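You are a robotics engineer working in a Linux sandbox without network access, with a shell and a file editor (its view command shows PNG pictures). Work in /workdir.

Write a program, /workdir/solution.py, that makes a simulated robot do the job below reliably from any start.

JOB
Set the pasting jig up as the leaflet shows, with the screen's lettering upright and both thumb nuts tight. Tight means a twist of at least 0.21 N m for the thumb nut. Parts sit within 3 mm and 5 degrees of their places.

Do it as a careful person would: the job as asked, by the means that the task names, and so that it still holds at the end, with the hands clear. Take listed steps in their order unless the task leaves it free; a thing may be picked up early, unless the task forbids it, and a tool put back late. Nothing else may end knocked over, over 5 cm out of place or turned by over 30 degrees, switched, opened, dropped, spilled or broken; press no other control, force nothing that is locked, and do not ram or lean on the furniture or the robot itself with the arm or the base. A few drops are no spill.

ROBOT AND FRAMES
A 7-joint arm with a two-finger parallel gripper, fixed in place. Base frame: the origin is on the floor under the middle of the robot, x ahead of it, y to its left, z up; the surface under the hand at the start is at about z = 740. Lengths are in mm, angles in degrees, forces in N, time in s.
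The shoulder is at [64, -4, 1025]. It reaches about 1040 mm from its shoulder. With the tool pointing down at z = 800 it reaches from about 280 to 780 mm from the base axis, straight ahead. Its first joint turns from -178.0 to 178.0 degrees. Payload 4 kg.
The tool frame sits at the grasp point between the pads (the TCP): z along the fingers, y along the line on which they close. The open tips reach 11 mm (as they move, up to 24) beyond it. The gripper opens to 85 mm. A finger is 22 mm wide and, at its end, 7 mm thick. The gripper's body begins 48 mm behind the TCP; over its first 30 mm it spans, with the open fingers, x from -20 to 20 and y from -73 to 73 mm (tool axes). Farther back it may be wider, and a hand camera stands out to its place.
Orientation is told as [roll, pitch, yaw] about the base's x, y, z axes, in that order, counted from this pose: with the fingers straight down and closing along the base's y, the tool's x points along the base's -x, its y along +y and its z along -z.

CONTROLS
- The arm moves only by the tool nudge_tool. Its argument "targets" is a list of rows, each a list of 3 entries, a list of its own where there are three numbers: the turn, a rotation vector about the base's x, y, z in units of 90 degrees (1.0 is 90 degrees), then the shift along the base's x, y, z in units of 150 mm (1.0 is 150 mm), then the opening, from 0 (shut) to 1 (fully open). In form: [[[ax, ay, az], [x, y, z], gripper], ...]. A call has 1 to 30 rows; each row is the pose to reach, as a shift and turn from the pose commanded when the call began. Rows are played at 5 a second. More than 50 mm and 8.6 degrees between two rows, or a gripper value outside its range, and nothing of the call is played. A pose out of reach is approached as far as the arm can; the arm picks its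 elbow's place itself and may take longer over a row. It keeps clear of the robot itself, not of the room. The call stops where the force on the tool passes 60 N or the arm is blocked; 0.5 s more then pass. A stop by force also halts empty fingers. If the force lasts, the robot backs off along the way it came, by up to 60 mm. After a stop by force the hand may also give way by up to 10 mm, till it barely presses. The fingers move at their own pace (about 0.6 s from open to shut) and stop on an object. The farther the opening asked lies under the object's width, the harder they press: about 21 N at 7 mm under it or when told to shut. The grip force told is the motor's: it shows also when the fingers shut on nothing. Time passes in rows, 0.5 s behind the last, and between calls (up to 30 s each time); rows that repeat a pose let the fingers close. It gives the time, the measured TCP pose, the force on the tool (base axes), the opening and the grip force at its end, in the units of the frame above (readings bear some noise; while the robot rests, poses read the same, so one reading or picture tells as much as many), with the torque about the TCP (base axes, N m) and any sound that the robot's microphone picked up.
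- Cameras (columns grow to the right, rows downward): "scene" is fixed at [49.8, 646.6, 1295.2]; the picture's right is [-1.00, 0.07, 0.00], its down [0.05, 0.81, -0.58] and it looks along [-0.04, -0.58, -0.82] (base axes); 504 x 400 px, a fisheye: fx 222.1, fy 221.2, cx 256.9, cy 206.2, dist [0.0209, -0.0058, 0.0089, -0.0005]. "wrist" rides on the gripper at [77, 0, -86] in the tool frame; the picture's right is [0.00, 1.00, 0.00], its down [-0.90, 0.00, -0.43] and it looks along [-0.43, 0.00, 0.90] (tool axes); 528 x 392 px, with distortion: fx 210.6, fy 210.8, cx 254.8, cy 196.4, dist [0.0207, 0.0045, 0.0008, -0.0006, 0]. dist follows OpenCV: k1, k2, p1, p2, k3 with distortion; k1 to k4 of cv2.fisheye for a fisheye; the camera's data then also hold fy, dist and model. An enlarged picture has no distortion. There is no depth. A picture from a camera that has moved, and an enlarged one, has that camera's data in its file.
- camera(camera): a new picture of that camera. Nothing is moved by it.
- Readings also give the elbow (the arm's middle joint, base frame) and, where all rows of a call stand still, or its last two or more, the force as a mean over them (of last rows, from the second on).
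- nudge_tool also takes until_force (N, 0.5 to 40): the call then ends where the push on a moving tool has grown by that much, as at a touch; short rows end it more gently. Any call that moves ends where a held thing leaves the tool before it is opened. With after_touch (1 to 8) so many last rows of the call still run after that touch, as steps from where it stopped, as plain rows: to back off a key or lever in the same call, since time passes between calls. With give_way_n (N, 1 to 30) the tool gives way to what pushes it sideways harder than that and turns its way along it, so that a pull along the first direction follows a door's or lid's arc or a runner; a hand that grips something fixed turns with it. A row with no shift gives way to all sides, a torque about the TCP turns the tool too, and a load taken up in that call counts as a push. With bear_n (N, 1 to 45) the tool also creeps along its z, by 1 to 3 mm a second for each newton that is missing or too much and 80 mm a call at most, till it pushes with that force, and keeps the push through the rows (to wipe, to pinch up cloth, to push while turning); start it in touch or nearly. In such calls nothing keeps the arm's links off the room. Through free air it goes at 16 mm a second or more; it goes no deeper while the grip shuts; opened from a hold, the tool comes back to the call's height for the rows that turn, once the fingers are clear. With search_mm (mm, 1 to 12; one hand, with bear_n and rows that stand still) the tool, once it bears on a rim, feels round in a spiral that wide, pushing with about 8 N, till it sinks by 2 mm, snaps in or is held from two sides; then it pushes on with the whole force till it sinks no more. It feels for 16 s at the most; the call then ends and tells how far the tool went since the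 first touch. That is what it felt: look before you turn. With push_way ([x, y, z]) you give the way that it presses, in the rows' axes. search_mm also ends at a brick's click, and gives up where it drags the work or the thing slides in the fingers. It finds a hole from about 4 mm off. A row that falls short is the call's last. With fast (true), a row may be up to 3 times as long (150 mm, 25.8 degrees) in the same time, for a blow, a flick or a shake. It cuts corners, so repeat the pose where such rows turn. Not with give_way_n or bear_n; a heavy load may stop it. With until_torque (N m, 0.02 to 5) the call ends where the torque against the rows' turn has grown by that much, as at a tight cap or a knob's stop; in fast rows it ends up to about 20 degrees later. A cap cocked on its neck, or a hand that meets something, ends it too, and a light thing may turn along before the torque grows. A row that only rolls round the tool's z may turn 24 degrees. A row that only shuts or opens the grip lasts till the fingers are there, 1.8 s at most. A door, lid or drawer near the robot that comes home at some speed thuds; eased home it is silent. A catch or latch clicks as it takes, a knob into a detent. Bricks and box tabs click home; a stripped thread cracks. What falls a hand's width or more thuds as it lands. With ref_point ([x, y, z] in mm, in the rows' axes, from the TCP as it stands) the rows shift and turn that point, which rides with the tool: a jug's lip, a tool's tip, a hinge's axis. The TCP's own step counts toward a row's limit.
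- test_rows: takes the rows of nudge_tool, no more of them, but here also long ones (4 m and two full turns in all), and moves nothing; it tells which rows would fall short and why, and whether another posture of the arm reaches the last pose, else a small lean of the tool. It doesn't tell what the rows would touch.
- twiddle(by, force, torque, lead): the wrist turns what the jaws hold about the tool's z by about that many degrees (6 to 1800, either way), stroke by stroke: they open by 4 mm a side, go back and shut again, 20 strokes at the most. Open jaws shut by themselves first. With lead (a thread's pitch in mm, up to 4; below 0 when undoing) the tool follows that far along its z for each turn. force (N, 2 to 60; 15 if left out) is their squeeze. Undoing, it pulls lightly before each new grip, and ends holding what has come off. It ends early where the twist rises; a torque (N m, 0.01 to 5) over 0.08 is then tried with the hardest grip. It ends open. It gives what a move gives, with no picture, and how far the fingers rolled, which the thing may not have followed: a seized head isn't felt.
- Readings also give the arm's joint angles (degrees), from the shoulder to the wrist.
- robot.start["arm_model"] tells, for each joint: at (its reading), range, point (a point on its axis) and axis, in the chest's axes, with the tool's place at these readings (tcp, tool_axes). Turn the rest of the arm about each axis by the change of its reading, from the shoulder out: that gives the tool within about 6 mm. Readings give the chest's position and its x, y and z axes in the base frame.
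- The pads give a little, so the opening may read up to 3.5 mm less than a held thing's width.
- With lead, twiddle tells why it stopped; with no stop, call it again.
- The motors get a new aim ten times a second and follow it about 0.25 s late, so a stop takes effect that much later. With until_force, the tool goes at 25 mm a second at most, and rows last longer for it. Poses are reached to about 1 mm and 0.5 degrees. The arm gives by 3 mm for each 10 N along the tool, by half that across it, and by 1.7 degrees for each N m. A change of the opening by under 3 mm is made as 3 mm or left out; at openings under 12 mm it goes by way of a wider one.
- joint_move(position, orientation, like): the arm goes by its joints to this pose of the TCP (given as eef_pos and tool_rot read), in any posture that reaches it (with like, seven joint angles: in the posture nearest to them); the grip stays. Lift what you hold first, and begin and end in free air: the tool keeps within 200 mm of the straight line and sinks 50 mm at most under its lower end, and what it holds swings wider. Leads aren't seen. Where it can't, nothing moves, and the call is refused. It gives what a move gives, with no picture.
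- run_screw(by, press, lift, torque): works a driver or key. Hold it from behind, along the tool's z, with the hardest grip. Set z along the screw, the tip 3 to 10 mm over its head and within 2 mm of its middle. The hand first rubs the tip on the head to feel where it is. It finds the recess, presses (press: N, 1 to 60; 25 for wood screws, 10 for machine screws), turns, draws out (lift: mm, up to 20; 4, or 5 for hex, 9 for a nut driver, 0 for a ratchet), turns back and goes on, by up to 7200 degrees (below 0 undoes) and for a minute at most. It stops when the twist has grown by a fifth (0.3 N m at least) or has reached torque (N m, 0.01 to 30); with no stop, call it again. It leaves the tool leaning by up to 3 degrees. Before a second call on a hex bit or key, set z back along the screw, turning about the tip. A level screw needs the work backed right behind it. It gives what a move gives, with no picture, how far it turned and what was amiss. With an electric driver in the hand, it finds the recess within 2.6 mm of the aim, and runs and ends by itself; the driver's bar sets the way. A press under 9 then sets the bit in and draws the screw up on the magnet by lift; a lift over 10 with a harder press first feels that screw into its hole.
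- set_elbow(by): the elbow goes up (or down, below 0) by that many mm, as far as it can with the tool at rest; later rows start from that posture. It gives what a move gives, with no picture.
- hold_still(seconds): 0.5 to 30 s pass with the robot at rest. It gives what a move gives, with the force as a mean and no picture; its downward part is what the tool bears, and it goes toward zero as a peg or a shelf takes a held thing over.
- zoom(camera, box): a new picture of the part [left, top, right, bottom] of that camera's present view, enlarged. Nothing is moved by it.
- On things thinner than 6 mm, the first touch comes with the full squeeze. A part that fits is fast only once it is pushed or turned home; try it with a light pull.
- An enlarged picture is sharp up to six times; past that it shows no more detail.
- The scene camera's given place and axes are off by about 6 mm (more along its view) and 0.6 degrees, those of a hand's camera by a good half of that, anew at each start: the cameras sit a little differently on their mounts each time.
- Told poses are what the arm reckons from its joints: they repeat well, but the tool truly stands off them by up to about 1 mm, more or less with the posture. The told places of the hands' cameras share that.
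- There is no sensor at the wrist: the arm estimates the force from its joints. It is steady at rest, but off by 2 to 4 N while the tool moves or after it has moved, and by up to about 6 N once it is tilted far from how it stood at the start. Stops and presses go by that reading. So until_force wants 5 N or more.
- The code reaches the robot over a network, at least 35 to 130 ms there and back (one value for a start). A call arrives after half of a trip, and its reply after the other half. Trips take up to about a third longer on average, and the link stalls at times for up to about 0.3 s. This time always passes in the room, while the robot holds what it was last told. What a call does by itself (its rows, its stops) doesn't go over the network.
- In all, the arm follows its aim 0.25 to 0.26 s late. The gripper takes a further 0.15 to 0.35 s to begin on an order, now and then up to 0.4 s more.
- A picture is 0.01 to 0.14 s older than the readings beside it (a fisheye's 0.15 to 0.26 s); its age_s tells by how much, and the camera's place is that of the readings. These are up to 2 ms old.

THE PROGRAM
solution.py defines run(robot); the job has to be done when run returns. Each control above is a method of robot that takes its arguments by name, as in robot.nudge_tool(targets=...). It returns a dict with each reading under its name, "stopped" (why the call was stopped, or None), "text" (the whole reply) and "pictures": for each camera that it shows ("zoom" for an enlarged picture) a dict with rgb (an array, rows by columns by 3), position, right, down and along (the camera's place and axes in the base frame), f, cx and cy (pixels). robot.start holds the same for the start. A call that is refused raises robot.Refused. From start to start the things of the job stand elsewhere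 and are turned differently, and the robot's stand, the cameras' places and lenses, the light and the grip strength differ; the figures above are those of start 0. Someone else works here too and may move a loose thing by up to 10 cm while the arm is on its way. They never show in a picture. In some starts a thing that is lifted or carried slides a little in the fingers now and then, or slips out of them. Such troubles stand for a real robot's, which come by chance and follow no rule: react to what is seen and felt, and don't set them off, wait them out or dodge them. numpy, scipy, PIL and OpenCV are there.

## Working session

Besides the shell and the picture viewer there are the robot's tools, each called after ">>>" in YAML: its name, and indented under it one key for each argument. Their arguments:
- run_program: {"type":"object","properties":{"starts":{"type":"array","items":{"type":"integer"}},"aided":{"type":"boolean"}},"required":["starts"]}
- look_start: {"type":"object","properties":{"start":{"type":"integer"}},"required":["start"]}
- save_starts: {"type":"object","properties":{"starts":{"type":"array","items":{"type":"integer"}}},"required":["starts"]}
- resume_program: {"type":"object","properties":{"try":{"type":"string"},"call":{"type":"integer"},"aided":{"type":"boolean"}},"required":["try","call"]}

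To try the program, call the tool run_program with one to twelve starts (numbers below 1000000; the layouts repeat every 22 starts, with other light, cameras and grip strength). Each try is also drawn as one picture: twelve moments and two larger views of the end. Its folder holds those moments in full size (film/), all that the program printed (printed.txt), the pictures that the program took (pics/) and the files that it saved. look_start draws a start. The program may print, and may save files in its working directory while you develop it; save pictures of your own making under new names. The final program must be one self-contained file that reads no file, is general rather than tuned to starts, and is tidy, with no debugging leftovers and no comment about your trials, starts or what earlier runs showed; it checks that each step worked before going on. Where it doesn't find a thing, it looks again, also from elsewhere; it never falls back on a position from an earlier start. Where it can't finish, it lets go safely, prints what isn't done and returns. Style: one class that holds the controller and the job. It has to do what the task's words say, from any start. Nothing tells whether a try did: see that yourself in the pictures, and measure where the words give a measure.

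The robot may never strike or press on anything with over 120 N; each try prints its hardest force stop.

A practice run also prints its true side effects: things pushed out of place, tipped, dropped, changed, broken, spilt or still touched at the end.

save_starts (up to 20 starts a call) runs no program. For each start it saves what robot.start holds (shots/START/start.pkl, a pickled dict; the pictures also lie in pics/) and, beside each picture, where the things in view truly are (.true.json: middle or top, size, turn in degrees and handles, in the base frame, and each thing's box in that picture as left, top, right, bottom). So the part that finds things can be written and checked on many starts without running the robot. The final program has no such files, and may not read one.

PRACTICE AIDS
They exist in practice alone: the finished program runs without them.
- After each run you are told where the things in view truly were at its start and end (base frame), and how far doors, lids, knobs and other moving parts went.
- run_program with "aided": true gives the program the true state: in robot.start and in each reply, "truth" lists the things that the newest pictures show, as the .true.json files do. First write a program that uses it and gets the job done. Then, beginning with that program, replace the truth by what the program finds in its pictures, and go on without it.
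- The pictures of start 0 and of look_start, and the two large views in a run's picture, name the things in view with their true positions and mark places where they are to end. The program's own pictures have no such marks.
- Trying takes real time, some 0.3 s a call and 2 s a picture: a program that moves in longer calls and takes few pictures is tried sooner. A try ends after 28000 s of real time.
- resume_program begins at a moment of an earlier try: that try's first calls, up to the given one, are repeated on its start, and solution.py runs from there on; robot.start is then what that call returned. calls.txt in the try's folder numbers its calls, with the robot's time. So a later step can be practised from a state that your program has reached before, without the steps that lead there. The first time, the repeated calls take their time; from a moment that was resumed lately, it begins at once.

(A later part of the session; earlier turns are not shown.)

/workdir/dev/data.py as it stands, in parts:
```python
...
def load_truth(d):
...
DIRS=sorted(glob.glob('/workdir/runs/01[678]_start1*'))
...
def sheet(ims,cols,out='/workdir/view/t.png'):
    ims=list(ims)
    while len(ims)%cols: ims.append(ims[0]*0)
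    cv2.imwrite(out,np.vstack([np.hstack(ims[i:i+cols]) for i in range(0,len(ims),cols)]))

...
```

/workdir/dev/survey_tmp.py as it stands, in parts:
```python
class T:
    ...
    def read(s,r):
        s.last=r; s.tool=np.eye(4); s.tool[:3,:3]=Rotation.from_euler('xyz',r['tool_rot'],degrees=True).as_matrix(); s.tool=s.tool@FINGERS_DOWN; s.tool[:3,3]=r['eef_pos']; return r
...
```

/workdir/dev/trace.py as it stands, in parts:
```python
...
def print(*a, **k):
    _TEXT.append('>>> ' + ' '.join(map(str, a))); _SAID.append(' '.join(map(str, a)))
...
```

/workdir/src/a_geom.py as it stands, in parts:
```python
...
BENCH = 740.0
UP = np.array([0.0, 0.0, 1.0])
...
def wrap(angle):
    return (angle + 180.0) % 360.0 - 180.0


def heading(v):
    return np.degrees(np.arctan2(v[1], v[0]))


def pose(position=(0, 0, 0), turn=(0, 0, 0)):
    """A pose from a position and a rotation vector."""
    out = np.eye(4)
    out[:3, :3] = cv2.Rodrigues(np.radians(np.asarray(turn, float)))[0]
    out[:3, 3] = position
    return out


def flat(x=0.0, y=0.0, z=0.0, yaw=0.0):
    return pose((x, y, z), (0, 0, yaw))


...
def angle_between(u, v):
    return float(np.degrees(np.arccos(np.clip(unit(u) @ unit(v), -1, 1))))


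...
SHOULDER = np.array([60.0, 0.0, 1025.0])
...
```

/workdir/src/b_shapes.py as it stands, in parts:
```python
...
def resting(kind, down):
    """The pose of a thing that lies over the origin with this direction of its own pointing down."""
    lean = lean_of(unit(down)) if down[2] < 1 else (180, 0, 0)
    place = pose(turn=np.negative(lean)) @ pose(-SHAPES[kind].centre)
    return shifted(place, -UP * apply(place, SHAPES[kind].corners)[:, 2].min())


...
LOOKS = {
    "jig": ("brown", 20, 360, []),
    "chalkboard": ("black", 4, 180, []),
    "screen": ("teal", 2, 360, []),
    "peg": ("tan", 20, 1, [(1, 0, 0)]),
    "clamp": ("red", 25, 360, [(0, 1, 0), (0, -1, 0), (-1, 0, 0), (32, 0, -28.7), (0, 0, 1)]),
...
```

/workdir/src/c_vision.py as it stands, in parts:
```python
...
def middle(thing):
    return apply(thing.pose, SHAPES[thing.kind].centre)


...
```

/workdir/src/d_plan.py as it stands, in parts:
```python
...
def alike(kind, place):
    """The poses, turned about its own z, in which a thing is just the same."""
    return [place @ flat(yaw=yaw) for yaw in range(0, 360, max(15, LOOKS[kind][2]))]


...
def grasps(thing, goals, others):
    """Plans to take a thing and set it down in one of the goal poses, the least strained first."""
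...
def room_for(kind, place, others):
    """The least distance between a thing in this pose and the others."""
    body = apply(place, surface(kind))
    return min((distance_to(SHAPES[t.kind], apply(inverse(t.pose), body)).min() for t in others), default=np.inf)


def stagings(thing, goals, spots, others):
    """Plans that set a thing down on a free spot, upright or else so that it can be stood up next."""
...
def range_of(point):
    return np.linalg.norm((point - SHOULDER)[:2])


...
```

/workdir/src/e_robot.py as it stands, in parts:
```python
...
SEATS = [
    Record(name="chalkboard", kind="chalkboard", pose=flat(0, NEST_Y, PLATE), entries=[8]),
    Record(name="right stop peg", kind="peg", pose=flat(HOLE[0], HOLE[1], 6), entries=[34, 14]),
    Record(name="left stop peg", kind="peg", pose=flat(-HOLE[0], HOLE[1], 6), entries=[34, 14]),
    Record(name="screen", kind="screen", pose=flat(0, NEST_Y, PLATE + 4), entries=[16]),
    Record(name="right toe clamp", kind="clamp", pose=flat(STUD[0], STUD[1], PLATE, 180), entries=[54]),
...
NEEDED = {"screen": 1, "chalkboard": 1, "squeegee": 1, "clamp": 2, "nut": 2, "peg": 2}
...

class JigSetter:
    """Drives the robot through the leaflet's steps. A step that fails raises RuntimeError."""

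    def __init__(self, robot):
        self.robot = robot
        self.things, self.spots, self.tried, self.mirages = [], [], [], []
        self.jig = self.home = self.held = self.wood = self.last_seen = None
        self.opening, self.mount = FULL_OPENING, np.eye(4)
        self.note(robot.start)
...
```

>>> run_program:
  starts: [300,301,302,303,304,305,306,307,308,309,310,311]

```text
start 300: the program ran to its end; ended at 1054 s after 512 calls; force stops 0; side effects: none; picture: runs/032_start300/film.png
truly, at the start (base frame, mm): pasting jig middle [405.0, 505.0, 777.0], turned 0.0 degrees; small chalkboard middle [234.0, 324.0, 750.0], turned 8.0 degrees; framed screen middle [544.0, 344.0, 754.0], turned 7.0 degrees; toe clamp middle [167.0, 556.0, 761.0], turned -87.0 degrees; stop peg middle [233.0, 502.0, 765.0], turned -51.0 degrees; toe clamp middle [212.0, 456.0, 761.0], turned -166.0 degrees; stop peg middle [60.0, 570.0, 765.0], turned 167.0 degrees; orange squeegee middle [618.0, 578.0, 773.0], turned -2.0 degrees; thumb nut middle [625.0, 445.0, 748.0], turned -129.0 degrees; thumb nut middle [363.0, 373.0, 748.0], turned -174.0 degrees
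truly, at the end (base frame, mm): pasting jig middle [405.0, 505.0, 777.0], turned 0.0 degrees; small chalkboard middle [406.0, 517.0, 770.0], turned 0.0 degrees; framed screen middle [406.0, 517.0, 778.0], turned 0.0 degrees; toe clamp middle [493.0, 517.0, 781.0], turned -180.0 degrees; stop peg middle [361.0, 451.0, 771.0], turned -54.0 degrees; toe clamp middle [317.0, 517.0, 781.0], turned -1.0 degrees; stop peg middle [450.0, 451.0, 771.0], turned 162.0 degrees; orange squeegee middle [405.0, 433.0, 774.0], turned -180.0 degrees; thumb nut middle [304.0, 517.0, 810.0], turned -178.0 degrees; thumb nut middle [507.0, 517.0, 810.0], turned 147.0 degrees; squeegee holder middle [618.0, 578.0, 749.0], turned -2.0 degrees; leaflet middle [468.0, 786.0, 873.0], turned 11.0 degrees
the right toe clamp does not go in

start 301: the program ran to its end; ended at 906 s after 397 calls; force stops 0; side effects: none; picture: runs/032_start301/film.png
truly, at the start (base frame, mm): pasting jig middle [355.0, 555.0, 777.0], turned 0.0 degrees; small chalkboard middle [229.0, 370.0, 750.0], turned -2.0 degrees; framed screen middle [454.0, 371.0, 754.0], turned 5.0 degrees; toe clamp middle [1.0, 608.0, 761.0], turned 58.0 degrees; stop peg middle [120.0, 458.0, 765.0], turned -91.0 degrees; toe clamp middle [68.0, 509.0, 761.0], turned 76.0 degrees; stop peg middle [173.0, 640.0, 765.0], turned -164.0 degrees; orange squeegee middle [583.0, 695.0, 773.0], turned 38.0 degrees; thumb nut middle [575.0, 360.0, 748.0], turned -134.0 degrees; thumb nut middle [572.0, 432.0, 748.0], turned 8.0 degrees
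truly, at the end (base frame, mm): pasting jig middle [355.0, 555.0, 777.0], turned 0.0 degrees; small chalkboard middle [354.0, 567.0, 770.0], turned 0.0 degrees; framed screen middle [354.0, 568.0, 778.0], turned 0.0 degrees; toe clamp middle [268.0, 568.0, 781.0], turned 0.0 degrees; stop peg middle [310.0, 501.0, 771.0], turned -84.0 degrees; toe clamp middle [442.0, 568.0, 781.0], turned 180.0 degrees; stop peg middle [400.0, 501.0, 771.0], turned -169.0 degrees; orange squeegee middle [356.0, 483.0, 774.0], turned 0.0 degrees; thumb nut middle [456.0, 567.0, 810.0], turned -176.0 degrees; thumb nut middle [253.0, 567.0, 810.0], turned -43.0 degrees; leaflet middle [300.0, 836.0, 873.0], turned -3.0 degrees; squeegee holder middle [583.0, 695.0, 749.0], turned 38.0 degrees
the screen is not where it was

start 302: the program ran to its end; ended at 1070 s after 498 calls; force stops 0; side effects: none; picture: runs/032_start302/film.png
truly, at the start (base frame, mm): pasting jig middle [455.0, 505.0, 777.0], turned 0.0 degrees; small chalkboard middle [314.0, 335.0, 750.0], turned -3.0 degrees; framed screen middle [587.0, 319.0, 754.0], turned -12.0 degrees; toe clamp middle [235.0, 741.0, 761.0], turned 66.0 degrees; stop peg middle [117.0, 397.0, 765.0], turned 70.0 degrees; toe clamp middle [174.0, 410.0, 761.0], turned -15.0 degrees; stop peg middle [219.0, 541.0, 765.0], turned 21.0 degrees; orange squeegee middle [672.0, 482.0, 773.0], turned -1.0 degrees; thumb nut middle [440.0, 298.0, 748.0], turned -59.0 degrees; thumb nut middle [656.0, 555.0, 748.0], turned 153.0 degrees
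truly, at the end (base frame, mm): pasting jig middle [453.0, 496.0, 777.0], turned -4.0 degrees; small chalkboard middle [453.0, 508.0, 770.0], turned -4.0 degrees; framed screen middle [453.0, 508.0, 778.0], turned -3.0 degrees; toe clamp middle [367.0, 513.0, 781.0], turned -3.0 degrees; stop peg middle [404.0, 444.0, 771.0], turned 71.0 degrees; toe clamp middle [541.0, 503.0, 781.0], turned 176.0 degrees; stop peg middle [494.0, 439.0, 771.0], turned 7.0 degrees; orange squeegee middle [448.0, 424.0, 774.0], turned 176.0 degrees; thumb nut middle [555.0, 501.0, 810.0], turned -108.0 degrees; thumb nut middle [352.0, 514.0, 810.0], turned 106.0 degrees; squeegee holder middle [672.0, 482.0, 749.0], turned -1.0 degrees; leaflet middle [508.0, 790.0, 873.0], turned 3.0 degrees
the right toe clamp does not sit in its place
the squeegee does not sit in its place

start 303: the program ran to its end; ended at 1032 s after 466 calls; force stops 0; side effects: none; picture: runs/032_start303/film.png
truly, at the start (base frame, mm): pasting jig middle [405.0, 555.0, 777.0], turned 0.0 degrees; small chalkboard middle [270.0, 368.0, 750.0], turned 0.0 degrees; framed screen middle [488.0, 374.0, 754.0], turned 29.0 degrees; toe clamp middle [57.0, 423.0, 761.0], turned -129.0 degrees; stop peg middle [322.0, 667.0, 765.0], turned -102.0 degrees; toe clamp middle [99.0, 567.0, 761.0], turned -56.0 degrees; stop peg middle [204.0, 600.0, 765.0], turned 64.0 degrees; orange squeegee middle [622.0, 554.0, 773.0], turned 8.0 degrees; thumb nut middle [672.0, 360.0, 748.0], turned 160.0 degrees; thumb nut middle [625.0, 768.0, 748.0], turned 164.0 degrees
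truly, at the end (base frame, mm): pasting jig middle [401.0, 542.0, 777.0], turned -5.0 degrees; small chalkboard middle [403.0, 554.0, 770.0], turned -5.0 degrees; framed screen middle [403.0, 555.0, 778.0], turned -5.0 degrees; toe clamp middle [489.0, 545.0, 781.0], turned 174.0 degrees; stop peg middle [441.0, 484.0, 771.0], turned -122.0 degrees; toe clamp middle [315.0, 562.0, 781.0], turned -6.0 degrees; stop peg middle [351.0, 492.0, 771.0], turned 8.0 degrees; orange squeegee middle [394.0, 468.0, 774.0], turned 175.0 degrees; thumb nut middle [503.0, 545.0, 810.0], turned 141.0 degrees; thumb nut middle [301.0, 563.0, 810.0], turned 135.0 degrees; squeegee holder middle [622.0, 554.0, 749.0], turned 8.0 degrees; leaflet middle [309.0, 814.0, 873.0], turned -5.0 degrees
the peg slipped out of the fingers
the clamp has to be taken anew
the nut slipped out of the fingers

start 304: the program ran to its end; ended at 869 s after 390 calls; force stops 0; side effects: none; picture: runs/032_start304/film.png
truly, at the start (base frame, mm): pasting jig middle [455.0, -405.0, 777.0], turned -90.0 degrees; small chalkboard middle [279.0, -282.0, 750.0], turned -83.0 degrees; framed screen middle [282.0, -636.0, 754.0], turned -132.0 degrees; toe clamp middle [427.0, -171.0, 761.0], turned -119.0 degrees; stop peg middle [579.0, -156.0, 765.0], turned -96.0 degrees; toe clamp middle [524.0, -204.0, 761.0], turned 81.0 degrees; stop peg middle [270.0, -399.0, 765.0], turned -160.0 degrees; orange squeegee middle [554.0, -641.0, 773.0], turned -70.0 degrees; thumb nut middle [445.0, -616.0, 748.0], turned -47.0 degrees; thumb nut middle [302.0, -476.0, 748.0], turned 61.0 degrees
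truly, at the end (base frame, mm): pasting jig middle [450.0, -403.0, 777.0], turned -92.0 degrees; small chalkboard middle [463.0, -403.0, 770.0], turned -92.0 degrees; framed screen middle [463.0, -404.0, 778.0], turned -92.0 degrees; toe clamp middle [465.0, -316.0, 781.0], turned -92.0 degrees; stop peg middle [398.0, -356.0, 771.0], turned -119.0 degrees; toe clamp middle [460.0, -491.0, 781.0], turned 88.0 degrees; stop peg middle [395.0, -446.0, 771.0], turned -150.0 degrees; orange squeegee middle [376.0, -400.0, 774.0], turned -92.0 degrees; thumb nut middle [466.0, -302.0, 810.0], turned -91.0 degrees; thumb nut middle [459.0, -505.0, 810.0], turned 47.0 degrees; leaflet middle [728.0, -313.0, 873.0], turned -86.0 degrees; squeegee holder middle [554.0, -641.0, 749.0], turned -70.0 degrees

start 305: the program ran to its end; ended at 978 s after 484 calls; force stops 0; side effects: none; picture: runs/032_start305/film.png
truly, at the start (base frame, mm): pasting jig middle [605.0, 145.0, 777.0], turned -90.0 degrees; small chalkboard middle [414.0, 320.0, 750.0], turned -86.0 degrees; framed screen middle [444.0, -47.0, 754.0], turned 88.0 degrees; toe clamp middle [530.0, 412.0, 761.0], turned 26.0 degrees; stop peg middle [683.0, 363.0, 765.0], turned 140.0 degrees; toe clamp middle [602.0, 439.0, 761.0], turned 125.0 degrees; stop peg middle [719.0, 427.0, 765.0], turned -120.0 degrees; orange squeegee middle [651.0, -63.0, 773.0], turned -73.0 degrees; thumb nut middle [544.0, -108.0, 748.0], turned 24.0 degrees
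truly, at the end (base frame, mm): pasting jig middle [605.0, 145.0, 777.0], turned -90.0 degrees; small chalkboard middle [618.0, 145.0, 770.0], turned -90.0 degrees; framed screen middle [619.0, 146.0, 778.0], turned -90.0 degrees; toe clamp middle [618.0, 58.0, 781.0], turned 90.0 degrees; stop peg middle [551.0, 100.0, 771.0], turned 112.0 degrees; toe clamp middle [617.0, 233.0, 781.0], turned -90.0 degrees; stop peg middle [551.0, 190.0, 771.0], turned -168.0 degrees; orange squeegee middle [531.0, 145.0, 774.0], turned 90.0 degrees; thumb nut middle [617.0, 43.0, 810.0], turned 168.0 degrees; thumb nut middle [617.0, 246.0, 810.0], turned -53.0 degrees; squeegee holder middle [651.0, -63.0, 749.0], turned -73.0 degrees; leaflet middle [864.0, 120.0, 873.0], turned -86.0 degrees
the peg has to be taken anew
the squeegee does not sit in its place

start 306: the program ran to its end; ended at 889 s after 395 calls; force stops 0; side effects: none; picture: runs/032_start306/film.png
truly, at the start (base frame, mm): pasting jig middle [355.0, 505.0, 777.0], turned 0.0 degrees; small chalkboard middle [288.0, 326.0, 750.0], turned 14.0 degrees; framed screen middle [542.0, 329.0, 754.0], turned -96.0 degrees; toe clamp middle [101.0, 435.0, 761.0], turned 97.0 degrees; stop peg middle [154.0, 671.0, 765.0], turned -80.0 degrees; toe clamp middle [151.0, 610.0, 761.0], turned 161.0 degrees; stop peg middle [156.0, 434.0, 765.0], turned -38.0 degrees; orange squeegee middle [568.0, 536.0, 773.0], turned -6.0 degrees; thumb nut middle [543.0, 458.0, 748.0], turned 46.0 degrees; thumb nut middle [338.0, 629.0, 748.0], turned -79.0 degrees
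truly, at the end (base frame, mm): pasting jig middle [355.0, 505.0, 777.0], turned 0.0 degrees; small chalkboard middle [355.0, 518.0, 770.0], turned 0.0 degrees; framed screen middle [356.0, 518.0, 778.0], turned 0.0 degrees; toe clamp middle [268.0, 517.0, 781.0], turned 0.0 degrees; stop peg middle [310.0, 451.0, 771.0], turned -79.0 degrees; toe clamp middle [443.0, 518.0, 781.0], turned -180.0 degrees; stop peg middle [400.0, 451.0, 771.0], turned -44.0 degrees; orange squeegee middle [355.0, 434.0, 774.0], turned 180.0 degrees; thumb nut middle [457.0, 517.0, 810.0], turned 4.0 degrees; thumb nut middle [254.0, 517.0, 810.0], turned -113.0 degrees; squeegee holder middle [568.0, 536.0, 749.0], turned -6.0 degrees; leaflet middle [413.0, 786.0, 873.0], turned 8.0 degrees
the chalkboard slipped out of the fingers

start 307: the program ran to its end; ended at 936 s after 420 calls; force stops 0; side effects: none; picture: runs/032_start307/film.png
truly, at the start (base frame, mm): pasting jig middle [467.0, 389.0, 777.0], turned -45.0 degrees; small chalkboard middle [239.0, 366.0, 750.0], turned -48.0 degrees; framed screen middle [483.0, 109.0, 754.0], turned -39.0 degrees; toe clamp middle [220.0, 626.0, 761.0], turned -108.0 degrees; stop peg middle [339.0, 632.0, 765.0], turned -1.0 degrees; toe clamp middle [338.0, 553.0, 761.0], turned 158.0 degrees; stop peg middle [560.0, 506.0, 765.0], turned 159.0 degrees; orange squeegee middle [568.0, 200.0, 773.0], turned -15.0 degrees; thumb nut middle [697.0, 236.0, 748.0], turned 89.0 degrees; thumb nut middle [287.0, 234.0, 748.0], turned -98.0 degrees
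truly, at the end (base frame, mm): pasting jig middle [467.0, 389.0, 777.0], turned -45.0 degrees; small chalkboard middle [476.0, 398.0, 770.0], turned 135.0 degrees; framed screen middle [476.0, 398.0, 778.0], turned -45.0 degrees; toe clamp middle [537.0, 336.0, 781.0], turned 135.0 degrees; stop peg middle [460.0, 319.0, 771.0], turned -35.0 degrees; toe clamp middle [413.0, 460.0, 781.0], turned -45.0 degrees; stop peg middle [396.0, 382.0, 771.0], turned 155.0 degrees; orange squeegee middle [414.0, 336.0, 774.0], turned -45.0 degrees; thumb nut middle [403.0, 469.0, 810.0], turned 37.0 degrees; thumb nut middle [547.0, 326.0, 810.0], turned -156.0 degrees; squeegee holder middle [568.0, 200.0, 749.0], turned -15.0 degrees; leaflet middle [678.0, 580.0, 873.0], turned -41.0 degrees
the nut is not where it was

start 308: the program ran to its end; ended at 902 s after 395 calls; force stops 0; side effects: none; picture: runs/032_start308/film.png
truly, at the start (base frame, mm): pasting jig middle [355.0, 505.0, 777.0], turned 0.0 degrees; small chalkboard middle [208.0, 318.0, 750.0], turned 154.0 degrees; framed screen middle [470.0, 304.0, 754.0], turned -91.0 degrees; toe clamp middle [65.0, 451.0, 761.0], turned -173.0 degrees; stop peg middle [93.0, 523.0, 765.0], turned -34.0 degrees; toe clamp middle [19.0, 393.0, 761.0], turned 102.0 degrees; stop peg middle [194.0, 450.0, 765.0], turned 38.0 degrees; orange squeegee middle [608.0, 533.0, 773.0], turned 7.0 degrees; thumb nut middle [364.0, 290.0, 748.0], turned -20.0 degrees; thumb nut middle [601.0, 328.0, 748.0], turned 107.0 degrees; leaflet middle [271.0, 781.0, 873.0], turned -10.0 degrees
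truly, at the end (base frame, mm): pasting jig middle [356.0, 505.0, 777.0], turned 0.0 degrees; small chalkboard middle [356.0, 517.0, 770.0], turned 0.0 degrees; framed screen middle [357.0, 518.0, 778.0], turned 0.0 degrees; toe clamp middle [444.0, 517.0, 781.0], turned 180.0 degrees; stop peg middle [310.0, 450.0, 771.0], turned -29.0 degrees; toe clamp middle [269.0, 518.0, 781.0], turned 0.0 degrees; stop peg middle [401.0, 451.0, 771.0], turned 39.0 degrees; orange squeegee middle [356.0, 433.0, 774.0], turned 0.0 degrees; thumb nut middle [457.0, 516.0, 810.0], turned -70.0 degrees; thumb nut middle [254.0, 517.0, 810.0], turned 78.0 degrees; leaflet middle [271.0, 781.0, 873.0], turned -10.0 degrees; squeegee holder middle [608.0, 533.0, 749.0], turned 7.0 degrees
the fingers did not get round the screen

start 309: the program ran to its end; ended at 858 s after 383 calls; force stops 0; side effects: none; picture: runs/032_start309/film.png
truly, at the start (base frame, mm): pasting jig middle [643.0, 141.0, 777.0], turned -45.0 degrees; small chalkboard middle [418.0, 128.0, 750.0], turned -43.0 degrees; framed screen middle [601.0, -75.0, 754.0], turned -3.0 degrees; toe clamp middle [588.0, 373.0, 761.0], turned -108.0 degrees; stop peg middle [307.0, 262.0, 765.0], turned -78.0 degrees; toe clamp middle [518.0, 302.0, 761.0], turned -107.0 degrees; stop peg middle [476.0, 256.0, 765.0], turned -140.0 degrees; orange squeegee middle [826.0, -31.0, 773.0], turned -36.0 degrees; thumb nut middle [752.0, -120.0, 748.0], turned 33.0 degrees; thumb nut middle [822.0, 73.0, 748.0], turned -105.0 degrees
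truly, at the end (base frame, mm): pasting jig middle [643.0, 142.0, 777.0], turned -45.0 degrees; small chalkboard middle [652.0, 151.0, 770.0], turned -45.0 degrees; framed screen middle [653.0, 151.0, 778.0], turned -45.0 degrees; toe clamp middle [714.0, 89.0, 781.0], turned 135.0 degrees; stop peg middle [637.0, 72.0, 771.0], turned -124.0 degrees; toe clamp middle [589.0, 212.0, 781.0], turned -45.0 degrees; stop peg middle [573.0, 135.0, 771.0], turned 171.0 degrees; orange squeegee middle [592.0, 89.0, 774.0], turned -45.0 degrees; thumb nut middle [724.0, 79.0, 810.0], turned -5.0 degrees; thumb nut middle [580.0, 222.0, 810.0], turned 167.0 degrees; squeegee holder middle [826.0, -31.0, 749.0], turned -36.0 degrees; leaflet middle [867.0, 331.0, 873.0], turned -50.0 degrees

start 310: the program ran to its end; ended at 731 s after 260 calls; force stops 0; side effects: none; picture: runs/032_start310/film.png
truly, at the start (base frame, mm): pasting jig middle [655.0, 195.0, 777.0], turned -90.0 degrees; small chalkboard middle [483.0, 359.0, 750.0], turned 88.0 degrees; framed screen middle [507.0, -61.0, 754.0], turned -179.0 degrees; toe clamp middle [480.0, 116.0, 761.0], turned -122.0 degrees; stop peg middle [590.0, 425.0, 765.0], turned 29.0 degrees; toe clamp middle [671.0, 466.0, 761.0], turned 73.0 degrees; stop peg middle [495.0, 210.0, 765.0], turned 118.0 degrees; orange squeegee middle [684.0, -18.0, 773.0], turned -86.0 degrees; thumb nut middle [749.0, -52.0, 748.0], turned -8.0 degrees; thumb nut middle [610.0, 21.0, 748.0], turned -101.0 degrees
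truly, at the end (base frame, mm): pasting jig middle [655.0, 195.0, 777.0], turned -90.0 degrees; small chalkboard middle [668.0, 195.0, 770.0], turned 90.0 degrees; framed screen middle [668.0, 196.0, 778.0], turned -90.0 degrees; toe clamp middle [667.0, 107.0, 781.0], turned 90.0 degrees; stop peg middle [601.0, 240.0, 771.0], turned 20.0 degrees; toe clamp middle [724.0, 548.0, 752.0], turned 67.0 degrees; stop peg middle [601.0, 150.0, 771.0], turned 43.0 degrees; orange squeegee middle [684.0, -18.0, 773.0], turned -86.0 degrees; thumb nut middle [749.0, -52.0, 748.0], turned -8.0 degrees; thumb nut middle [610.0, 21.0, 748.0], turned -101.0 degrees; squeegee holder middle [684.0, -18.0, 749.0], turned -86.0 degrees; leaflet middle [882.0, 303.0, 873.0], turned -96.0 degrees
the chalkboard slipped out of the fingers
the clamp is not where it was
the hand cannot take the clamp where it lies
the hand cannot take the clamp where it lies
the hand cannot take the clamp where it lies
the hand cannot take the clamp where it lies
the hand cannot take the clamp where it lies
the hand cannot take the clamp where it lies
the hand cannot take the clamp where it lies
the hand cannot take the clamp where it lies
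the hand cannot take the clamp where it lies
the hand cannot take the clamp where it lies
the hand cannot take the clamp where it lies
not done: the left toe clamp
not done: the right thumb nut
not done: the left thumb nut
not done: the squeegee

start 311: the program ran to its end; ended at 906 s after 400 calls; force stops 0; side effects: none; picture: runs/032_start311/film.png
truly, at the start (base frame, mm): pasting jig middle [596.0, 228.0, 777.0], turned 138.0 degrees; small chalkboard middle [381.0, 143.0, 750.0], turned -34.0 degrees; framed screen middle [578.0, -11.0, 754.0], turned -41.0 degrees; toe clamp middle [409.0, 294.0, 761.0], turned -138.0 degrees; stop peg middle [346.0, 345.0, 765.0], turned 69.0 degrees; toe clamp middle [463.0, 37.0, 761.0], turned 0.0 degrees; stop peg middle [493.0, 444.0, 765.0], turned -80.0 degrees; orange squeegee middle [812.0, 43.0, 773.0], turned -44.0 degrees; thumb nut middle [661.0, -94.0, 748.0], turned 43.0 degrees
truly, at the end (base frame, mm): pasting jig middle [596.0, 229.0, 777.0], turned 139.0 degrees; small chalkboard middle [588.0, 220.0, 770.0], turned -42.0 degrees; framed screen middle [588.0, 220.0, 778.0], turned 138.0 degrees; toe clamp middle [654.0, 162.0, 781.0], turned 138.0 degrees; stop peg middle [665.0, 239.0, 771.0], turned 7.0 degrees; toe clamp middle [523.0, 278.0, 781.0], turned -42.0 degrees; stop peg middle [598.0, 299.0, 771.0], turned 166.0 degrees; orange squeegee middle [644.0, 282.0, 774.0], turned -42.0 degrees; thumb nut middle [512.0, 287.0, 810.0], turned 141.0 degrees; thumb nut middle [664.0, 153.0, 810.0], turned 69.0 degrees; leaflet middle [730.0, 425.0, 873.0], turned -36.0 degrees; squeegee holder middle [812.0, 43.0, 749.0], turned -44.0 degrees
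the squeegee does not sit in its place
```

View /workdir/runs/032_start310/film.png

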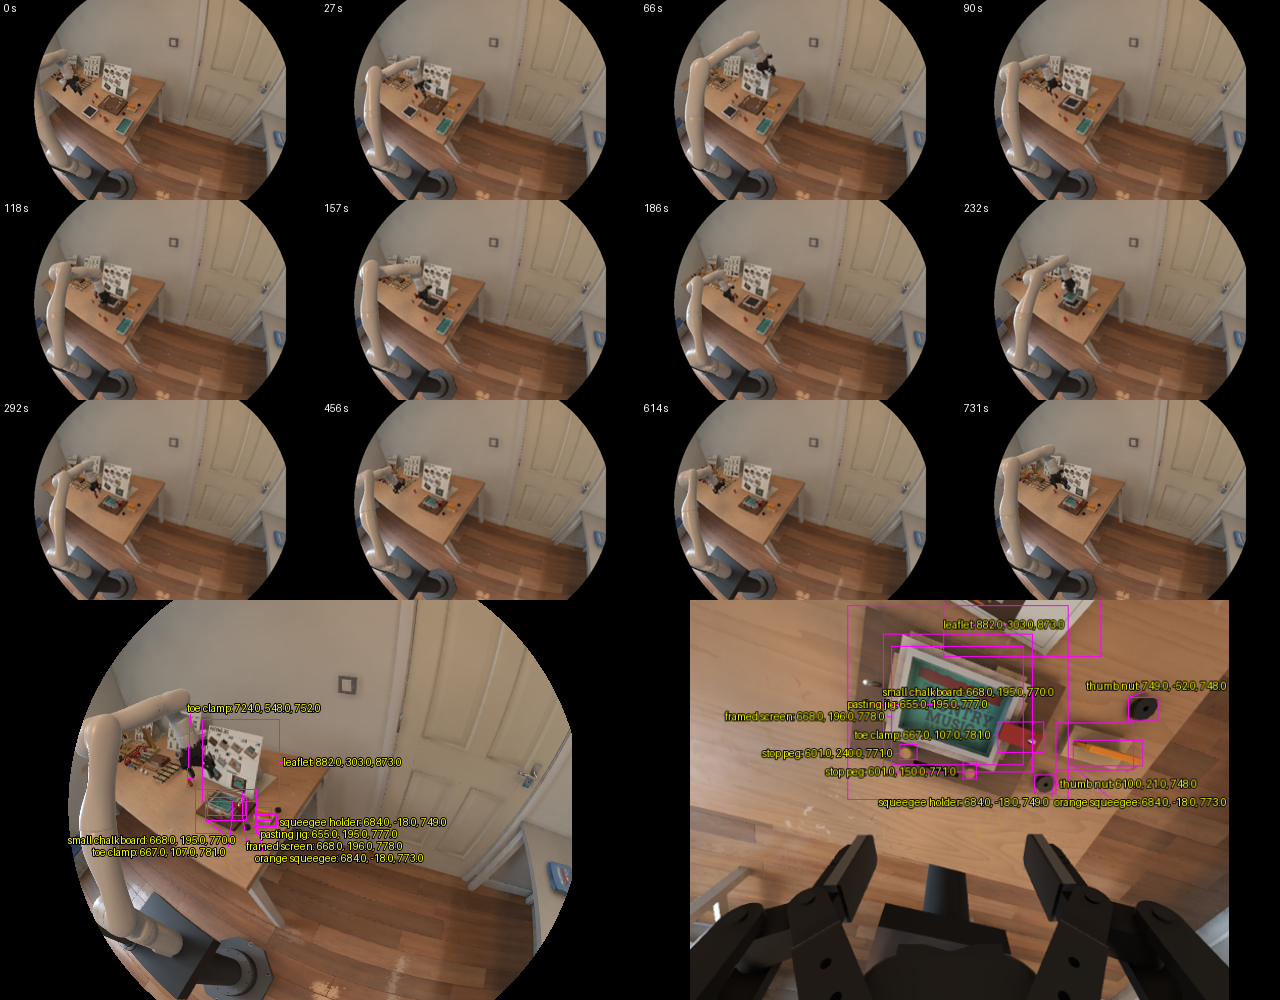

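```bash
cd /workdir && ls runs/032_start310 runs/032_start310/film && ls runs/032_start310/pics | wc -l && cut -c1-150 runs/032_start310/calls.txt | sed -n 1,20p; cat dev/replay.py
```

```text
runs/032_start310:
calls.txt
film
film.png
pics
printed.txt
solution.py

runs/032_start310/film:
00_0s.png
01_27s.png
02_66s.png
03_90s.png
04_118s.png
05_157s.png
06_186s.png
07_232s.png
08_292s.png
09_456s.png
10_614s.png
11_731s.png
214
1 4.7 s nudge_tool
2 5.8 s nudge_tool
3 5.9 s zoom
4 9.7 s nudge_tool
5 9.9 s zoom
6 12.9 s nudge_tool
7 13.0 s zoom
8 16.0 s nudge_tool
9 16.1 s zoom
10 20.1 s nudge_tool
11 20.3 s zoom
12 22.1 s nudge_tool
13 22.2 s zoom
14 26.9 s nudge_tool
15 28.7 s nudge_tool
16 28.9 s zoom
17 30.7 s nudge_tool
18 30.9 s zoom
19 35.4 s nudge_tool
20 35.5 s zoom
exec(open('/workdir/dev/data.py').read())
class Run:
    def __init__(s,d):
        s.d=d if os.path.isdir(d) else glob.glob('/workdir/runs/'+d+'*')[0]
        s.log=pickle.load(open(s.d+'/log.pkl','rb')); s.files=pics(s.d); s.snaps={}; truth=None; k=0
        for i,e in enumerate(s.log):
            if e[0]=='truth': truth=e[1]
            if e[0]=='snap':
                after=next((x[2] for x in s.log[i:] if x[0] in('after','fail')),e[2])
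                s.snaps[e[2]['calls']]=Record(who=e[1],state=e[2],after=after,file=s.files[k],truth=truth); k+=1
    def view(s,c):
        n=s.snaps[c]; st=n.state; p=load_pic(n.file)
        v=make_view(p,st['mount'],st['wood'] if st['wood'] is not None else wood_colour(p['rgb']),(fingers(round(st['width'])),st['tool'])); v.raw=p['rgb']; return v
    def things(s,c,which='after'):
        return [Record(kind=k,pose=T,seat=seat,held=h) for k,T,seat,h in getattr(s.snaps[c],which)['things']]
    def show(s,c,which='after',hand=False,draw=True):
        v=s.view(c); th=[(t.kind,t.pose) for t in s.things(c,which) if (project(v,middle(t))>-300).all() and (project(v,middle(t))<900).all() and pixel_size(v,middle(t))>0]
        im=overlay(v,th if draw else [],1,hand); cv2.putText(im,'%s %d %s'%(s.d.split('start')[-1],c,s.snaps[c].who),(5,16),0,.55,(255,255,255),2); return im
if __name__=='__main__' and len(sys.argv)>2 and sys.argv[0].endswith('replay.py'):
    ims=[]
    for a in sys.argv[1:]:
        if '_' in a: r=Run(a)
        elif a=='list': print([(c,n.who) for c,n in r.snaps.items()])
        else: ims.append(r.show(int(a.rstrip('sr')),'state' if a[-1]=='s' else 'after',draw=a[-1]!='r'))
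    if ims: sheet(ims,min(3,len(ims)) if len(ims)!=4 else 2)
```

```bash
cd /workdir && cat dev/data.py | head -60; awk '{printf "%s:%s:%s ", $1,$2,substr($4,1,5)}' runs/032_start310/calls.txt | cut -c1-4500; echo; ls runs/032_start310/pics | grep png | tr '\n' ' '
```

```text
import json,glob,os,sys,cv2,numpy as np,pickle,time
np.set_printoptions(precision=2,suppress=True,linewidth=160)
for _f in sorted(glob.glob('/workdir/src/[a-d]_*.py')): exec(compile(open(_f).read(),_f,'exec'))
NAMES={'pasting jig':'jig','small chalkboard':'chalkboard','framed screen':'screen','stop peg':'peg','toe clamp':'clamp','thumb nut':'nut','orange squeegee':'squeegee','squeegee holder':'holder','leaflet':'leaflet'}
_c=np.array([-0.4314,0,0.9021]); _c/=np.linalg.norm(_c)
CAMF=frame([0,1,0],np.cross(_c,[0,1,0]),_c,CAMERA)
def load_pic(f):
    j=json.load(open(f[:-4]+'.json')); j['rgb']=cv2.imread(f)[...,::-1].copy(); return j
def load_view(f,mount=np.eye(4),opening=85,wood=None):
    p=load_pic(f); e=frame(p['right'],p['down'],p['along'],p['position'])
    u,_,vt=np.linalg.svd(e[:3,:3]); e[:3,:3]=u@vt
    v=make_view(p,mount,wood_colour(p["rgb"][::4,::4]) if wood is None else wood,(fingers(opening),e@inverse(CAMF))); v.name=f; v.raw=p['rgb']; return v
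def truth_pose(t):
    k=NAMES[t['name']]; T=flat(*t['centre'],t['yaw'])@pose(-SHAPES[k].centre)
    if k=='nut': T=T@flat(yaw=18)
    T[2,3]=BENCH+(5 if k=='squeegee' else 0)
    return k,T
def load_truth(d):
    out=[]
    for t in json.load(open(d+'/truth.json'))['truth']:
        if t['name'] in NAMES:
            k,T=truth_pose(t)
            if not any(k==a and np.linalg.norm(T[:3,3]-b[:3,3])<5 for a,b in out): out.append((k,T))
    if not any(k=='holder' for k,_ in out):
        T=[T for k,T in out if k=='squeegee'][0]; out.append(('holder',shifted(T,[0,0,-5])))
    return out
DIRS=sorted(glob.glob('/workdir/runs/01[678]_start1*'))
def pics(d): return sorted(glob.glob(d+'/pics/*zoom.png'))
def overlay(v,things,scale=1,hand=False,im=None):
    im=np.ascontiguousarray(v.raw[...,::-1]) if im is None else im
    if im.mean()<60: im=cv2.convertScaleAbs(im,alpha=2.5)
    im=cv2.resize(im,None,fx=scale,fy=scale,interpolation=cv2.INTER_CUBIC)
    for i,(k,T) in enumerate(things):
        P=apply(T,shown_edges(v,SHAPES[k],T,[Record(kind=a,pose=b) for j,(a,b) in enumerate(things) if j!=i and a!='holder'])[0][:,:3]); ok=slice(None)
        for u in project(v,P[ok]): cv2.circle(im,tuple((((u+.5)*scale-.5)*16).round().astype(int).tolist()),10,(0,255,0),-1,cv2.LINE_AA,4)
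    if hand:
        s,T=v.hand; g=np.stack(np.meshgrid(np.arange(0,528,2),np.arange(0,393,2)),-1).reshape(-1,2)
        m=hidden(on_level(v,g,BENCH),v.eye[:3,3],s,T,-.6).reshape(197,264).astype(np.uint8)
        for c in cv2.findContours(m,cv2.RETR_LIST,cv2.CHAIN_APPROX_NONE)[0]: cv2.polylines(im,[c*2*scale],True,(255,255,0),1)
    return im
def sheet(ims,cols,out='/workdir/view/t.png'):
    ims=list(ims)
    while len(ims)%cols: ims.append(ims[0]*0)
    cv2.imwrite(out,np.vstack([np.hstack(ims[i:i+cols]) for i in range(0,len(ims),cols)]))

def on_level(view, pixels, z):
    rays = np.insert((np.asarray(pixels, float) - view.centre) / view.f, 2, 1.0, axis=-1) @ view.eye[:3, :3].T
    return view.eye[:3, 3] + rays * (z - view.eye[2, 3]) / np.minimum(rays[..., 2:], -0.05)
def err(A,B):
    D=inverse(B)@A; return np.r_[(A-B)[:3,3],turn_between(B,A)]
1:4.7:nudge 2:5.8:nudge 3:5.9:zoom 4:9.7:nudge 5:9.9:zoom 6:12.9:nudge 7:13.0:zoom 8:16.0:nudge 9:16.1:zoom 10:20.1:nudge 11:20.3:zoom 12:22.1:nudge 13:22.2:zoom 14:26.9:nudge 15:28.7:nudge 16:28.9:zoom 17:30.7:nudge 18:30.9:zoom 19:35.4:nudge 20:35.5:zoom 21:38.1:nudge 22:38.3:zoom 23:40.9:nudge 24:41.0:zoom 25:43.5:nudge 26:43.6:zoom 27:46.2:nudge 28:46.4:zoom 29:49.0:nudge 30:49.1:zoom 31:66.1:test_ 32:70.8:nudge 33:73.0:nudge 34:73.1:zoom 35:74.4:nudge 36:77.2:nudge 37:78.3:nudge 38:79.3:nudge 39:80.3:nudge 40:81.9:nudge 41:83.7:nudge 42:87.5:nudge 43:90.3:nudge 44:90.5:zoom 45:92.9:nudge 46:93.1:zoom 47:95.6:nudge 48:95.7:zoom 49:104.3:test_ 50:109.3:nudge 51:110.7:nudge 52:110.8:zoom 53:112.2:nudge 54:114.8:nudge 55:116.0:nudge 56:117.8:nudge 57:119.3:nudge 58:119.5:zoom 59:119.9:zoom 60:121.6:nudge 61:121.8:zoom 62:122.2:zoom 63:124.9:nudge 64:125.9:nudge 65:127.6:nudge 66:128.6:nudge 67:130.8:nudge 68:130.9:zoom 69:131.1:zoom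 70:140.0:test_ 71:141.1:nudge 72:143.3:nudge 73:144.6:nudge 74:144.7:zoom 75:146.0:nudge 76:148.9:nudge 77:149.9:nudge 78:151.3:nudge 79:153.2:nudge 80:156.7:nudge 81:156.8:zoom 82:157.1:zoom 83:157.2:zoom 84:158.9:nudge 85:159.0:zoom 86:159.2:zoom 87:159.3:zoom 88:159.5:zoom 89:159.7:zoom 90:159.9:zoom 91:162.0:nudge 92:162.1:zoom 93:162.5:zoom 94:162.6:zoom 95:166.1:nudge 96:167.1:nudge 97:168.8:nudge 98:170.0:nudge 99:172.2:nudge 100:172.3:zoom 101:172.5:zoom 102:176.6:test_ 103:177.5:nudge 104:180.3:nudge 105:182.1:nudge 106:182.2:zoom 107:183.7:nudge 108:186.5:nudge 109:187.5:nudge 110:188.6:nudge 111:189.6:nudge 112:190.8:nudge 113:192.7:nudge 114:195.7:nudge 115:195.8:zoom 116:196.2:zoom 117:196.4:zoom 118:197.5:nudge 119:199.1:nudge 120:199.2:zoom 121:199.6:zoom 122:199.7:zoom 123:199.9:zoom 124:200.3:zoom 125:200.4:zoom 126:202.7:nudge 127:202.8:zoom 128:203.2:zoom 129:203.4:zoom 130:206.9:nudge 131:207.9:nudge 132:209.5:nudge 133:210.8:nudge 134:213.0:nudge 135:213.1:zoom 136:213.2:zoom 137:213.8:test_ 138:214.9:nudge 139:218.1:nudge 140:219.7:nudge 141:219.8:zoom 142:221.2:nudge 143:223.8:nudge 144:225.2:nudge 145:227.0:nudge 146:231.7:nudge 147:231.8:zoom 148:232.0:zoom 149:235.5:nudge 150:235.6:zoom 151:235.8:zoom 152:239.5:nudge 153:240.6:nudge 154:242.2:nudge 155:243.4:nudge 156:245.6:nudge 157:245.8:zoom 158:245.9:zoom 159:246.4:test_ 160:247.4:nudge 161:250.5:nudge 162:252.1:nudge 163:252.4:zoom 164:253.8:nudge 165:256.6:nudge 166:257.9:nudge 167:259.7:nudge 168:264.7:nudge 169:265.7:nudge 170:265.8:zoom 171:266.0:zoom 172:266.2:zoom 173:267.3:nudge 174:268.9:nudge 175:269.0:zoom 176:269.2:zoom 177:269.4:zoom 178:274.1:nudge 179:278.7:nudge 180:279.6:nudge 181:280.6:nudge 182:282.1:nudge 183:283.3:nudge 184:285.6:nudge 185:285.7:zoom 186:285.8:zoom 187:286.2:test_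 188:287.1:nudge 189:291.7:nudge 190:293.3:nudge 191:295.1:nudge 192:295.2:zoom 193:296.7:nudge 194:299.4:nudge 195:299.5:zoom 196:301.9:nudge 197:302.0:zoom 198:304.5:nudge 199:304.6:zoom 200:338.4:nudge 201:338.5:zoom 202:341.2:nudge 203:341.3:zoom 204:344.0:nudge 205:344.1:zoom 206:377.7:nudge 207:377.9:zoom 208:380.5:nudge 209:380.6:zoom 210:383.3:nudge 211:383.4:zoom 212:417.0:nudge 213:417.1:zoom 214:419.8:nudge 215:419.9:zoom 216:422.6:nudge 217:422.7:zoom 218:456.3:nudge 219:456.4:zoom 220:459.1:nudge 221:459.2:zoom 222:461.9:nudge 223:462.0:zoom 224:495.6:nudge 225:495.7:zoom 226:498.4:nudge 227:498.5:zoom 228:501.1:nudge 229:501.3:zoom 230:534.9:nudge 231:535.0:zoom 232:537.7:nudge 233:537.8:zoom 234:540.4:nudge 235:540.5:zoom 236:574.2:nudge 237:574.3:zoom 238:577.1:nudge 239:577.2:zoom 240:579.9:nudge 241:580.0:zoom 242:613.6:nudge 243:613.8:zoom 244:616.5:nudge 245:616.8:zoom 246:619.4:nudge 247:619.5:zoom 248:653.1:nudge 249:653.3:zoom 250:655.9:nudge 251:656.0:zoom 252:658.7:nudge 253:658.8:zoom 254:692.5:nudge 255:692.6:zoom 256:695.2:nudge 257:695.3:zoom 258:698.0:nudge 259:698.1:zoom 260:730.7:nudge 

000_scene.png 000_wrist.png 004_zoom.png 006_zoom.png 009_zoom.png 011_zoom.png 014_zoom.png 016_zoom.png 020_zoom.png 022_zoom.png 025_zoom.png 027_zoom.png 030_zoom.png 032_zoom.png 035_zoom.png 037_zoom.png 043_zoom.png 056_zoom.png 058_zoom.png 061_zoom.png 067_zoom.png 074_zoom.png 075_zoom.png 077_zoom.png 078_zoom.png 085_zoom.png 086_zoom.png 092_zoom.png 101_zoom.png 102_zoom.png 103_zoom.png 105_zoom.png 106_zoom.png 107_zoom.png 108_zoom.png 109_zoom.png 110_zoom.png 112_zoom.png 113_zoom.png 114_zoom.png 121_zoom.png 122_zoom.png 128_zoom.png 138_zoom.png 139_zoom.png 140_zoom.png 144_zoom.png 145_zoom.png 146_zoom.png 147_zoom.png 148_zoom.png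 149_zoom.png 151_zoom.png 152_zoom.png 153_zoom.png 160_zoom.png 161_zoom.png 167_zoom.png 174_zoom.png 175_zoom.png 177_zoom.png 178_zoom.png 185_zoom.png 186_zoom.png 191_zoom.png 199_zoom.png 200_zoom.png 201_zoom.png 204_zoom.png 205_zoom.png 206_zoom.png 215_zoom.png 216_zoom.png 223_zoom.png 226_zoom.png 228_zoom.png 230_zoom.png 233_zoom.png 235_zoom.png 237_zoom.png 240_zoom.png 242_zoom.png 244_zoom.png 247_zoom.png 249_zoom.png 251_zoom.png 254_zoom.png 256_zoom.png 258_zoom.png 261_zoom.png 263_zoom.png 265_zoom.png 268_zoom.png 270_zoom.png 272_zoom.png 275_zoom.png 277_zoom.png 279_zoom.png 282_zoom.png 284_zoom.png 286_zoom.png 289_zoom.png 291_zoom.png 293_zoom.png 296_zoom.png 298_zoom.png 300_zoom.png 
```

```bash
cd /workdir && python3 - <<'EOF'
exec(open('dev/data.py').read())
d='runs/032_start310/pics/'
ims=[]
for n in ['020','022','032','223','226','228']:
    im=cv2.imread(d+n+'_zoom.png'); cv2.putText(im,n,(5,20),0,.7,(255,255,255),2); ims.append(cv2.resize(im,(528,392)))
sheet(ims,3)
EOF
```

```text
(no output)
```

View /workdir/view/t.png

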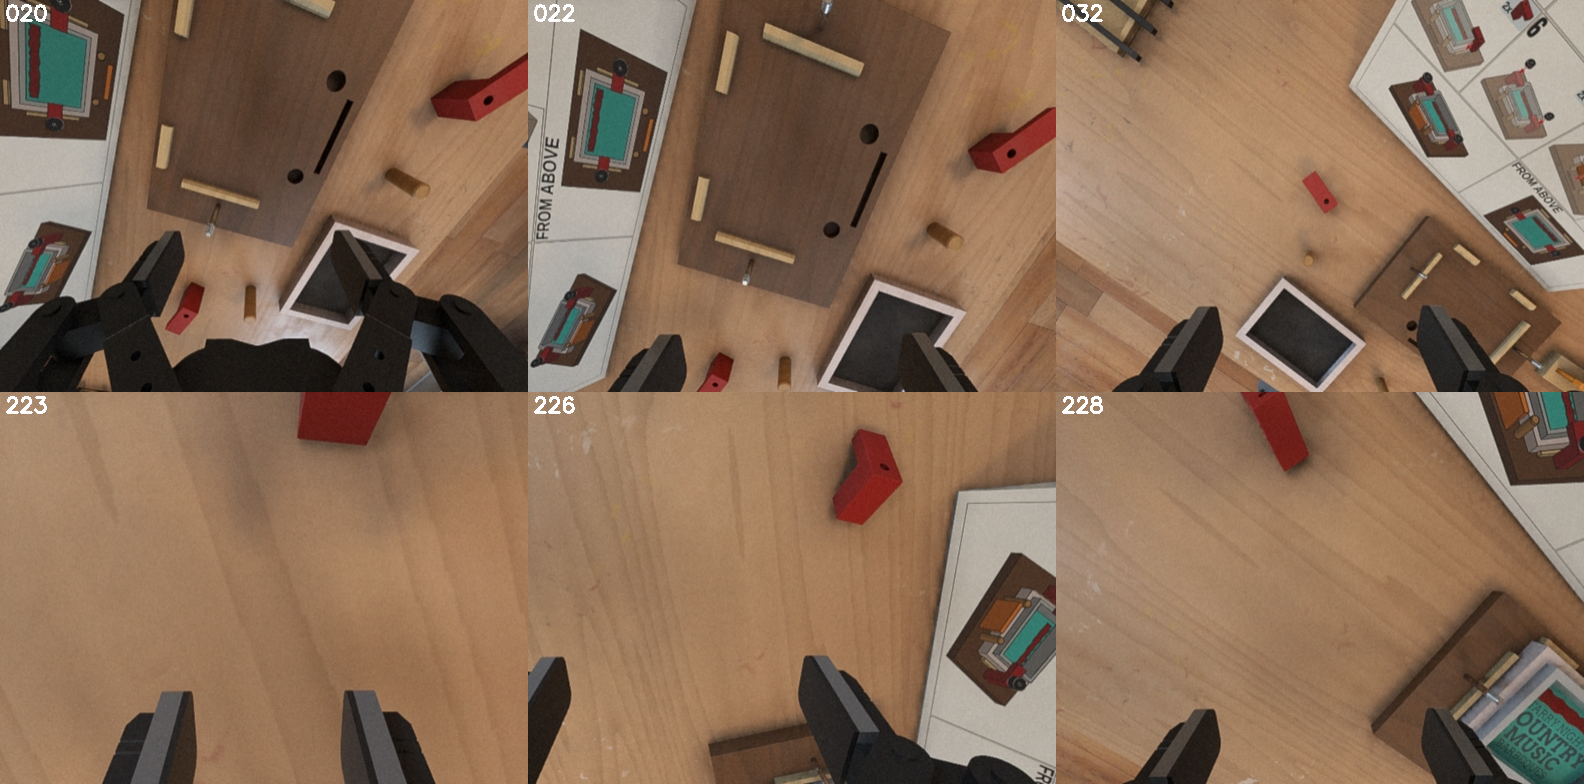

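```bash
cd /workdir && cat > dev/noplan.py <<'EOF'
exec(open('/workdir/dev/data.py').read())
src=open('/workdir/src/e_robot.py').read(); exec(src[:src.index('class JigSetter')])
def chain(thing,goals,spots,others,depth=3):
    steps=[]
    for _ in range(depth):
        p=next(grasps(thing,goals,others),None)
        if p: return steps+['direct']
        p=next(stagings(thing,goals,spots,others),None)
        if not p: return steps+['NONE']
        steps.append('stage%d'%angle_between(p.goal[:3,2],UP)); thing=Record(kind=thing.kind,pose=p.goal)
    return steps+['LOOP']
if __name__=='__main__':
    seed=int(sys.argv[1]); n=int(sys.argv[2]); rng=np.random.default_rng(seed); bad=0
    for i in range(n):
        d=DIRS[rng.integers(len(DIRS))]; T=[Record(kind=k,pose=P) for k,P in load_truth(d)]
        kind=rng.choice(sys.argv[3].split(',')); 
        cands=[t for t in T if t.kind==kind]
        if not cands: continue
        t=max(cands,key=lambda t:range_of(t.pose[:3,3])) if rng.random()<.7 else cands[0]
        spots=[middle(x)[:2] for x in T if x.kind in NEEDED]; jig=[x for x in T if x.kind=='jig'][0]
        seats=[s for s in SEATS if s.kind==kind]; seat=seats[rng.integers(len(seats))]
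        others=[x for x in T if x is not t]
        for s in SEATS[:SEATS.index(seats[0])]:
            x=next((x for x in others if x.kind==s.kind and not hasattr(x,'seat')),None)
            if x: x.pose=jig.pose@s.pose; x.seat=s
        sides=[-UP]+LOOKS[kind][3]
        for _ in range(50):
            a=rng.uniform(0,2*np.pi); r=rng.uniform(50,100); down=sides[rng.integers(len(sides))]
            P=flat(*(t.pose[:2,3]+r*np.array([np.cos(a),np.sin(a)])),BENCH,rng.uniform(0,360))@resting(kind,np.array(down,float))
            if room_for(kind,P,others)>12: break
        else: continue
        t0=time.time(); c=chain(Record(kind=kind,pose=P),alike(kind,jig.pose@seat.pose),spots,others)
        bad+=c[-1]!='direct'
        print(i,d[-3:],kind,np.round(down).tolist(),'range %.0f'%range_of(P[:3,3]),'yaw %.0f'%wrap(heading(P[:3,0])-heading(P[:3,3]-SHOULDER)),'room %.0f'%room_for(kind,P,others),c,'%.0fs'%(time.time()-t0),flush=True)
    print('bad',bad)
EOF
export OMP_NUM_THREADS=1
(timeout 560 python3 dev/noplan.py 1 60 clamp > /tmp/np1.txt &  timeout 560 python3 dev/noplan.py 2 70 nut,peg,squeegee > /tmp/np2.txt; wait); wc -l /tmp/np1.txt /tmp/np2.txt; grep -c "\['direct" /tmp/np1.txt /tmp/np2.txt; grep -h "NONE\|LOOP\|bad" /tmp/np1.txt /tmp/np2.txt
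```

```text
  45 /tmp/np1.txt
   9 /tmp/np2.txt
  54 total
/tmp/np1.txt:17
/tmp/np2.txt:6
9 112 clamp [32.0, 0.0, -29.0] range 845 yaw -82 room 25 ['NONE'] 97s
11 104 clamp [0, 0, 1] range 785 yaw 160 room 117 ['NONE'] 72s
34 120 clamp [-1, 0, 0] range 750 yaw 171 room 123 ['NONE'] 35s
```

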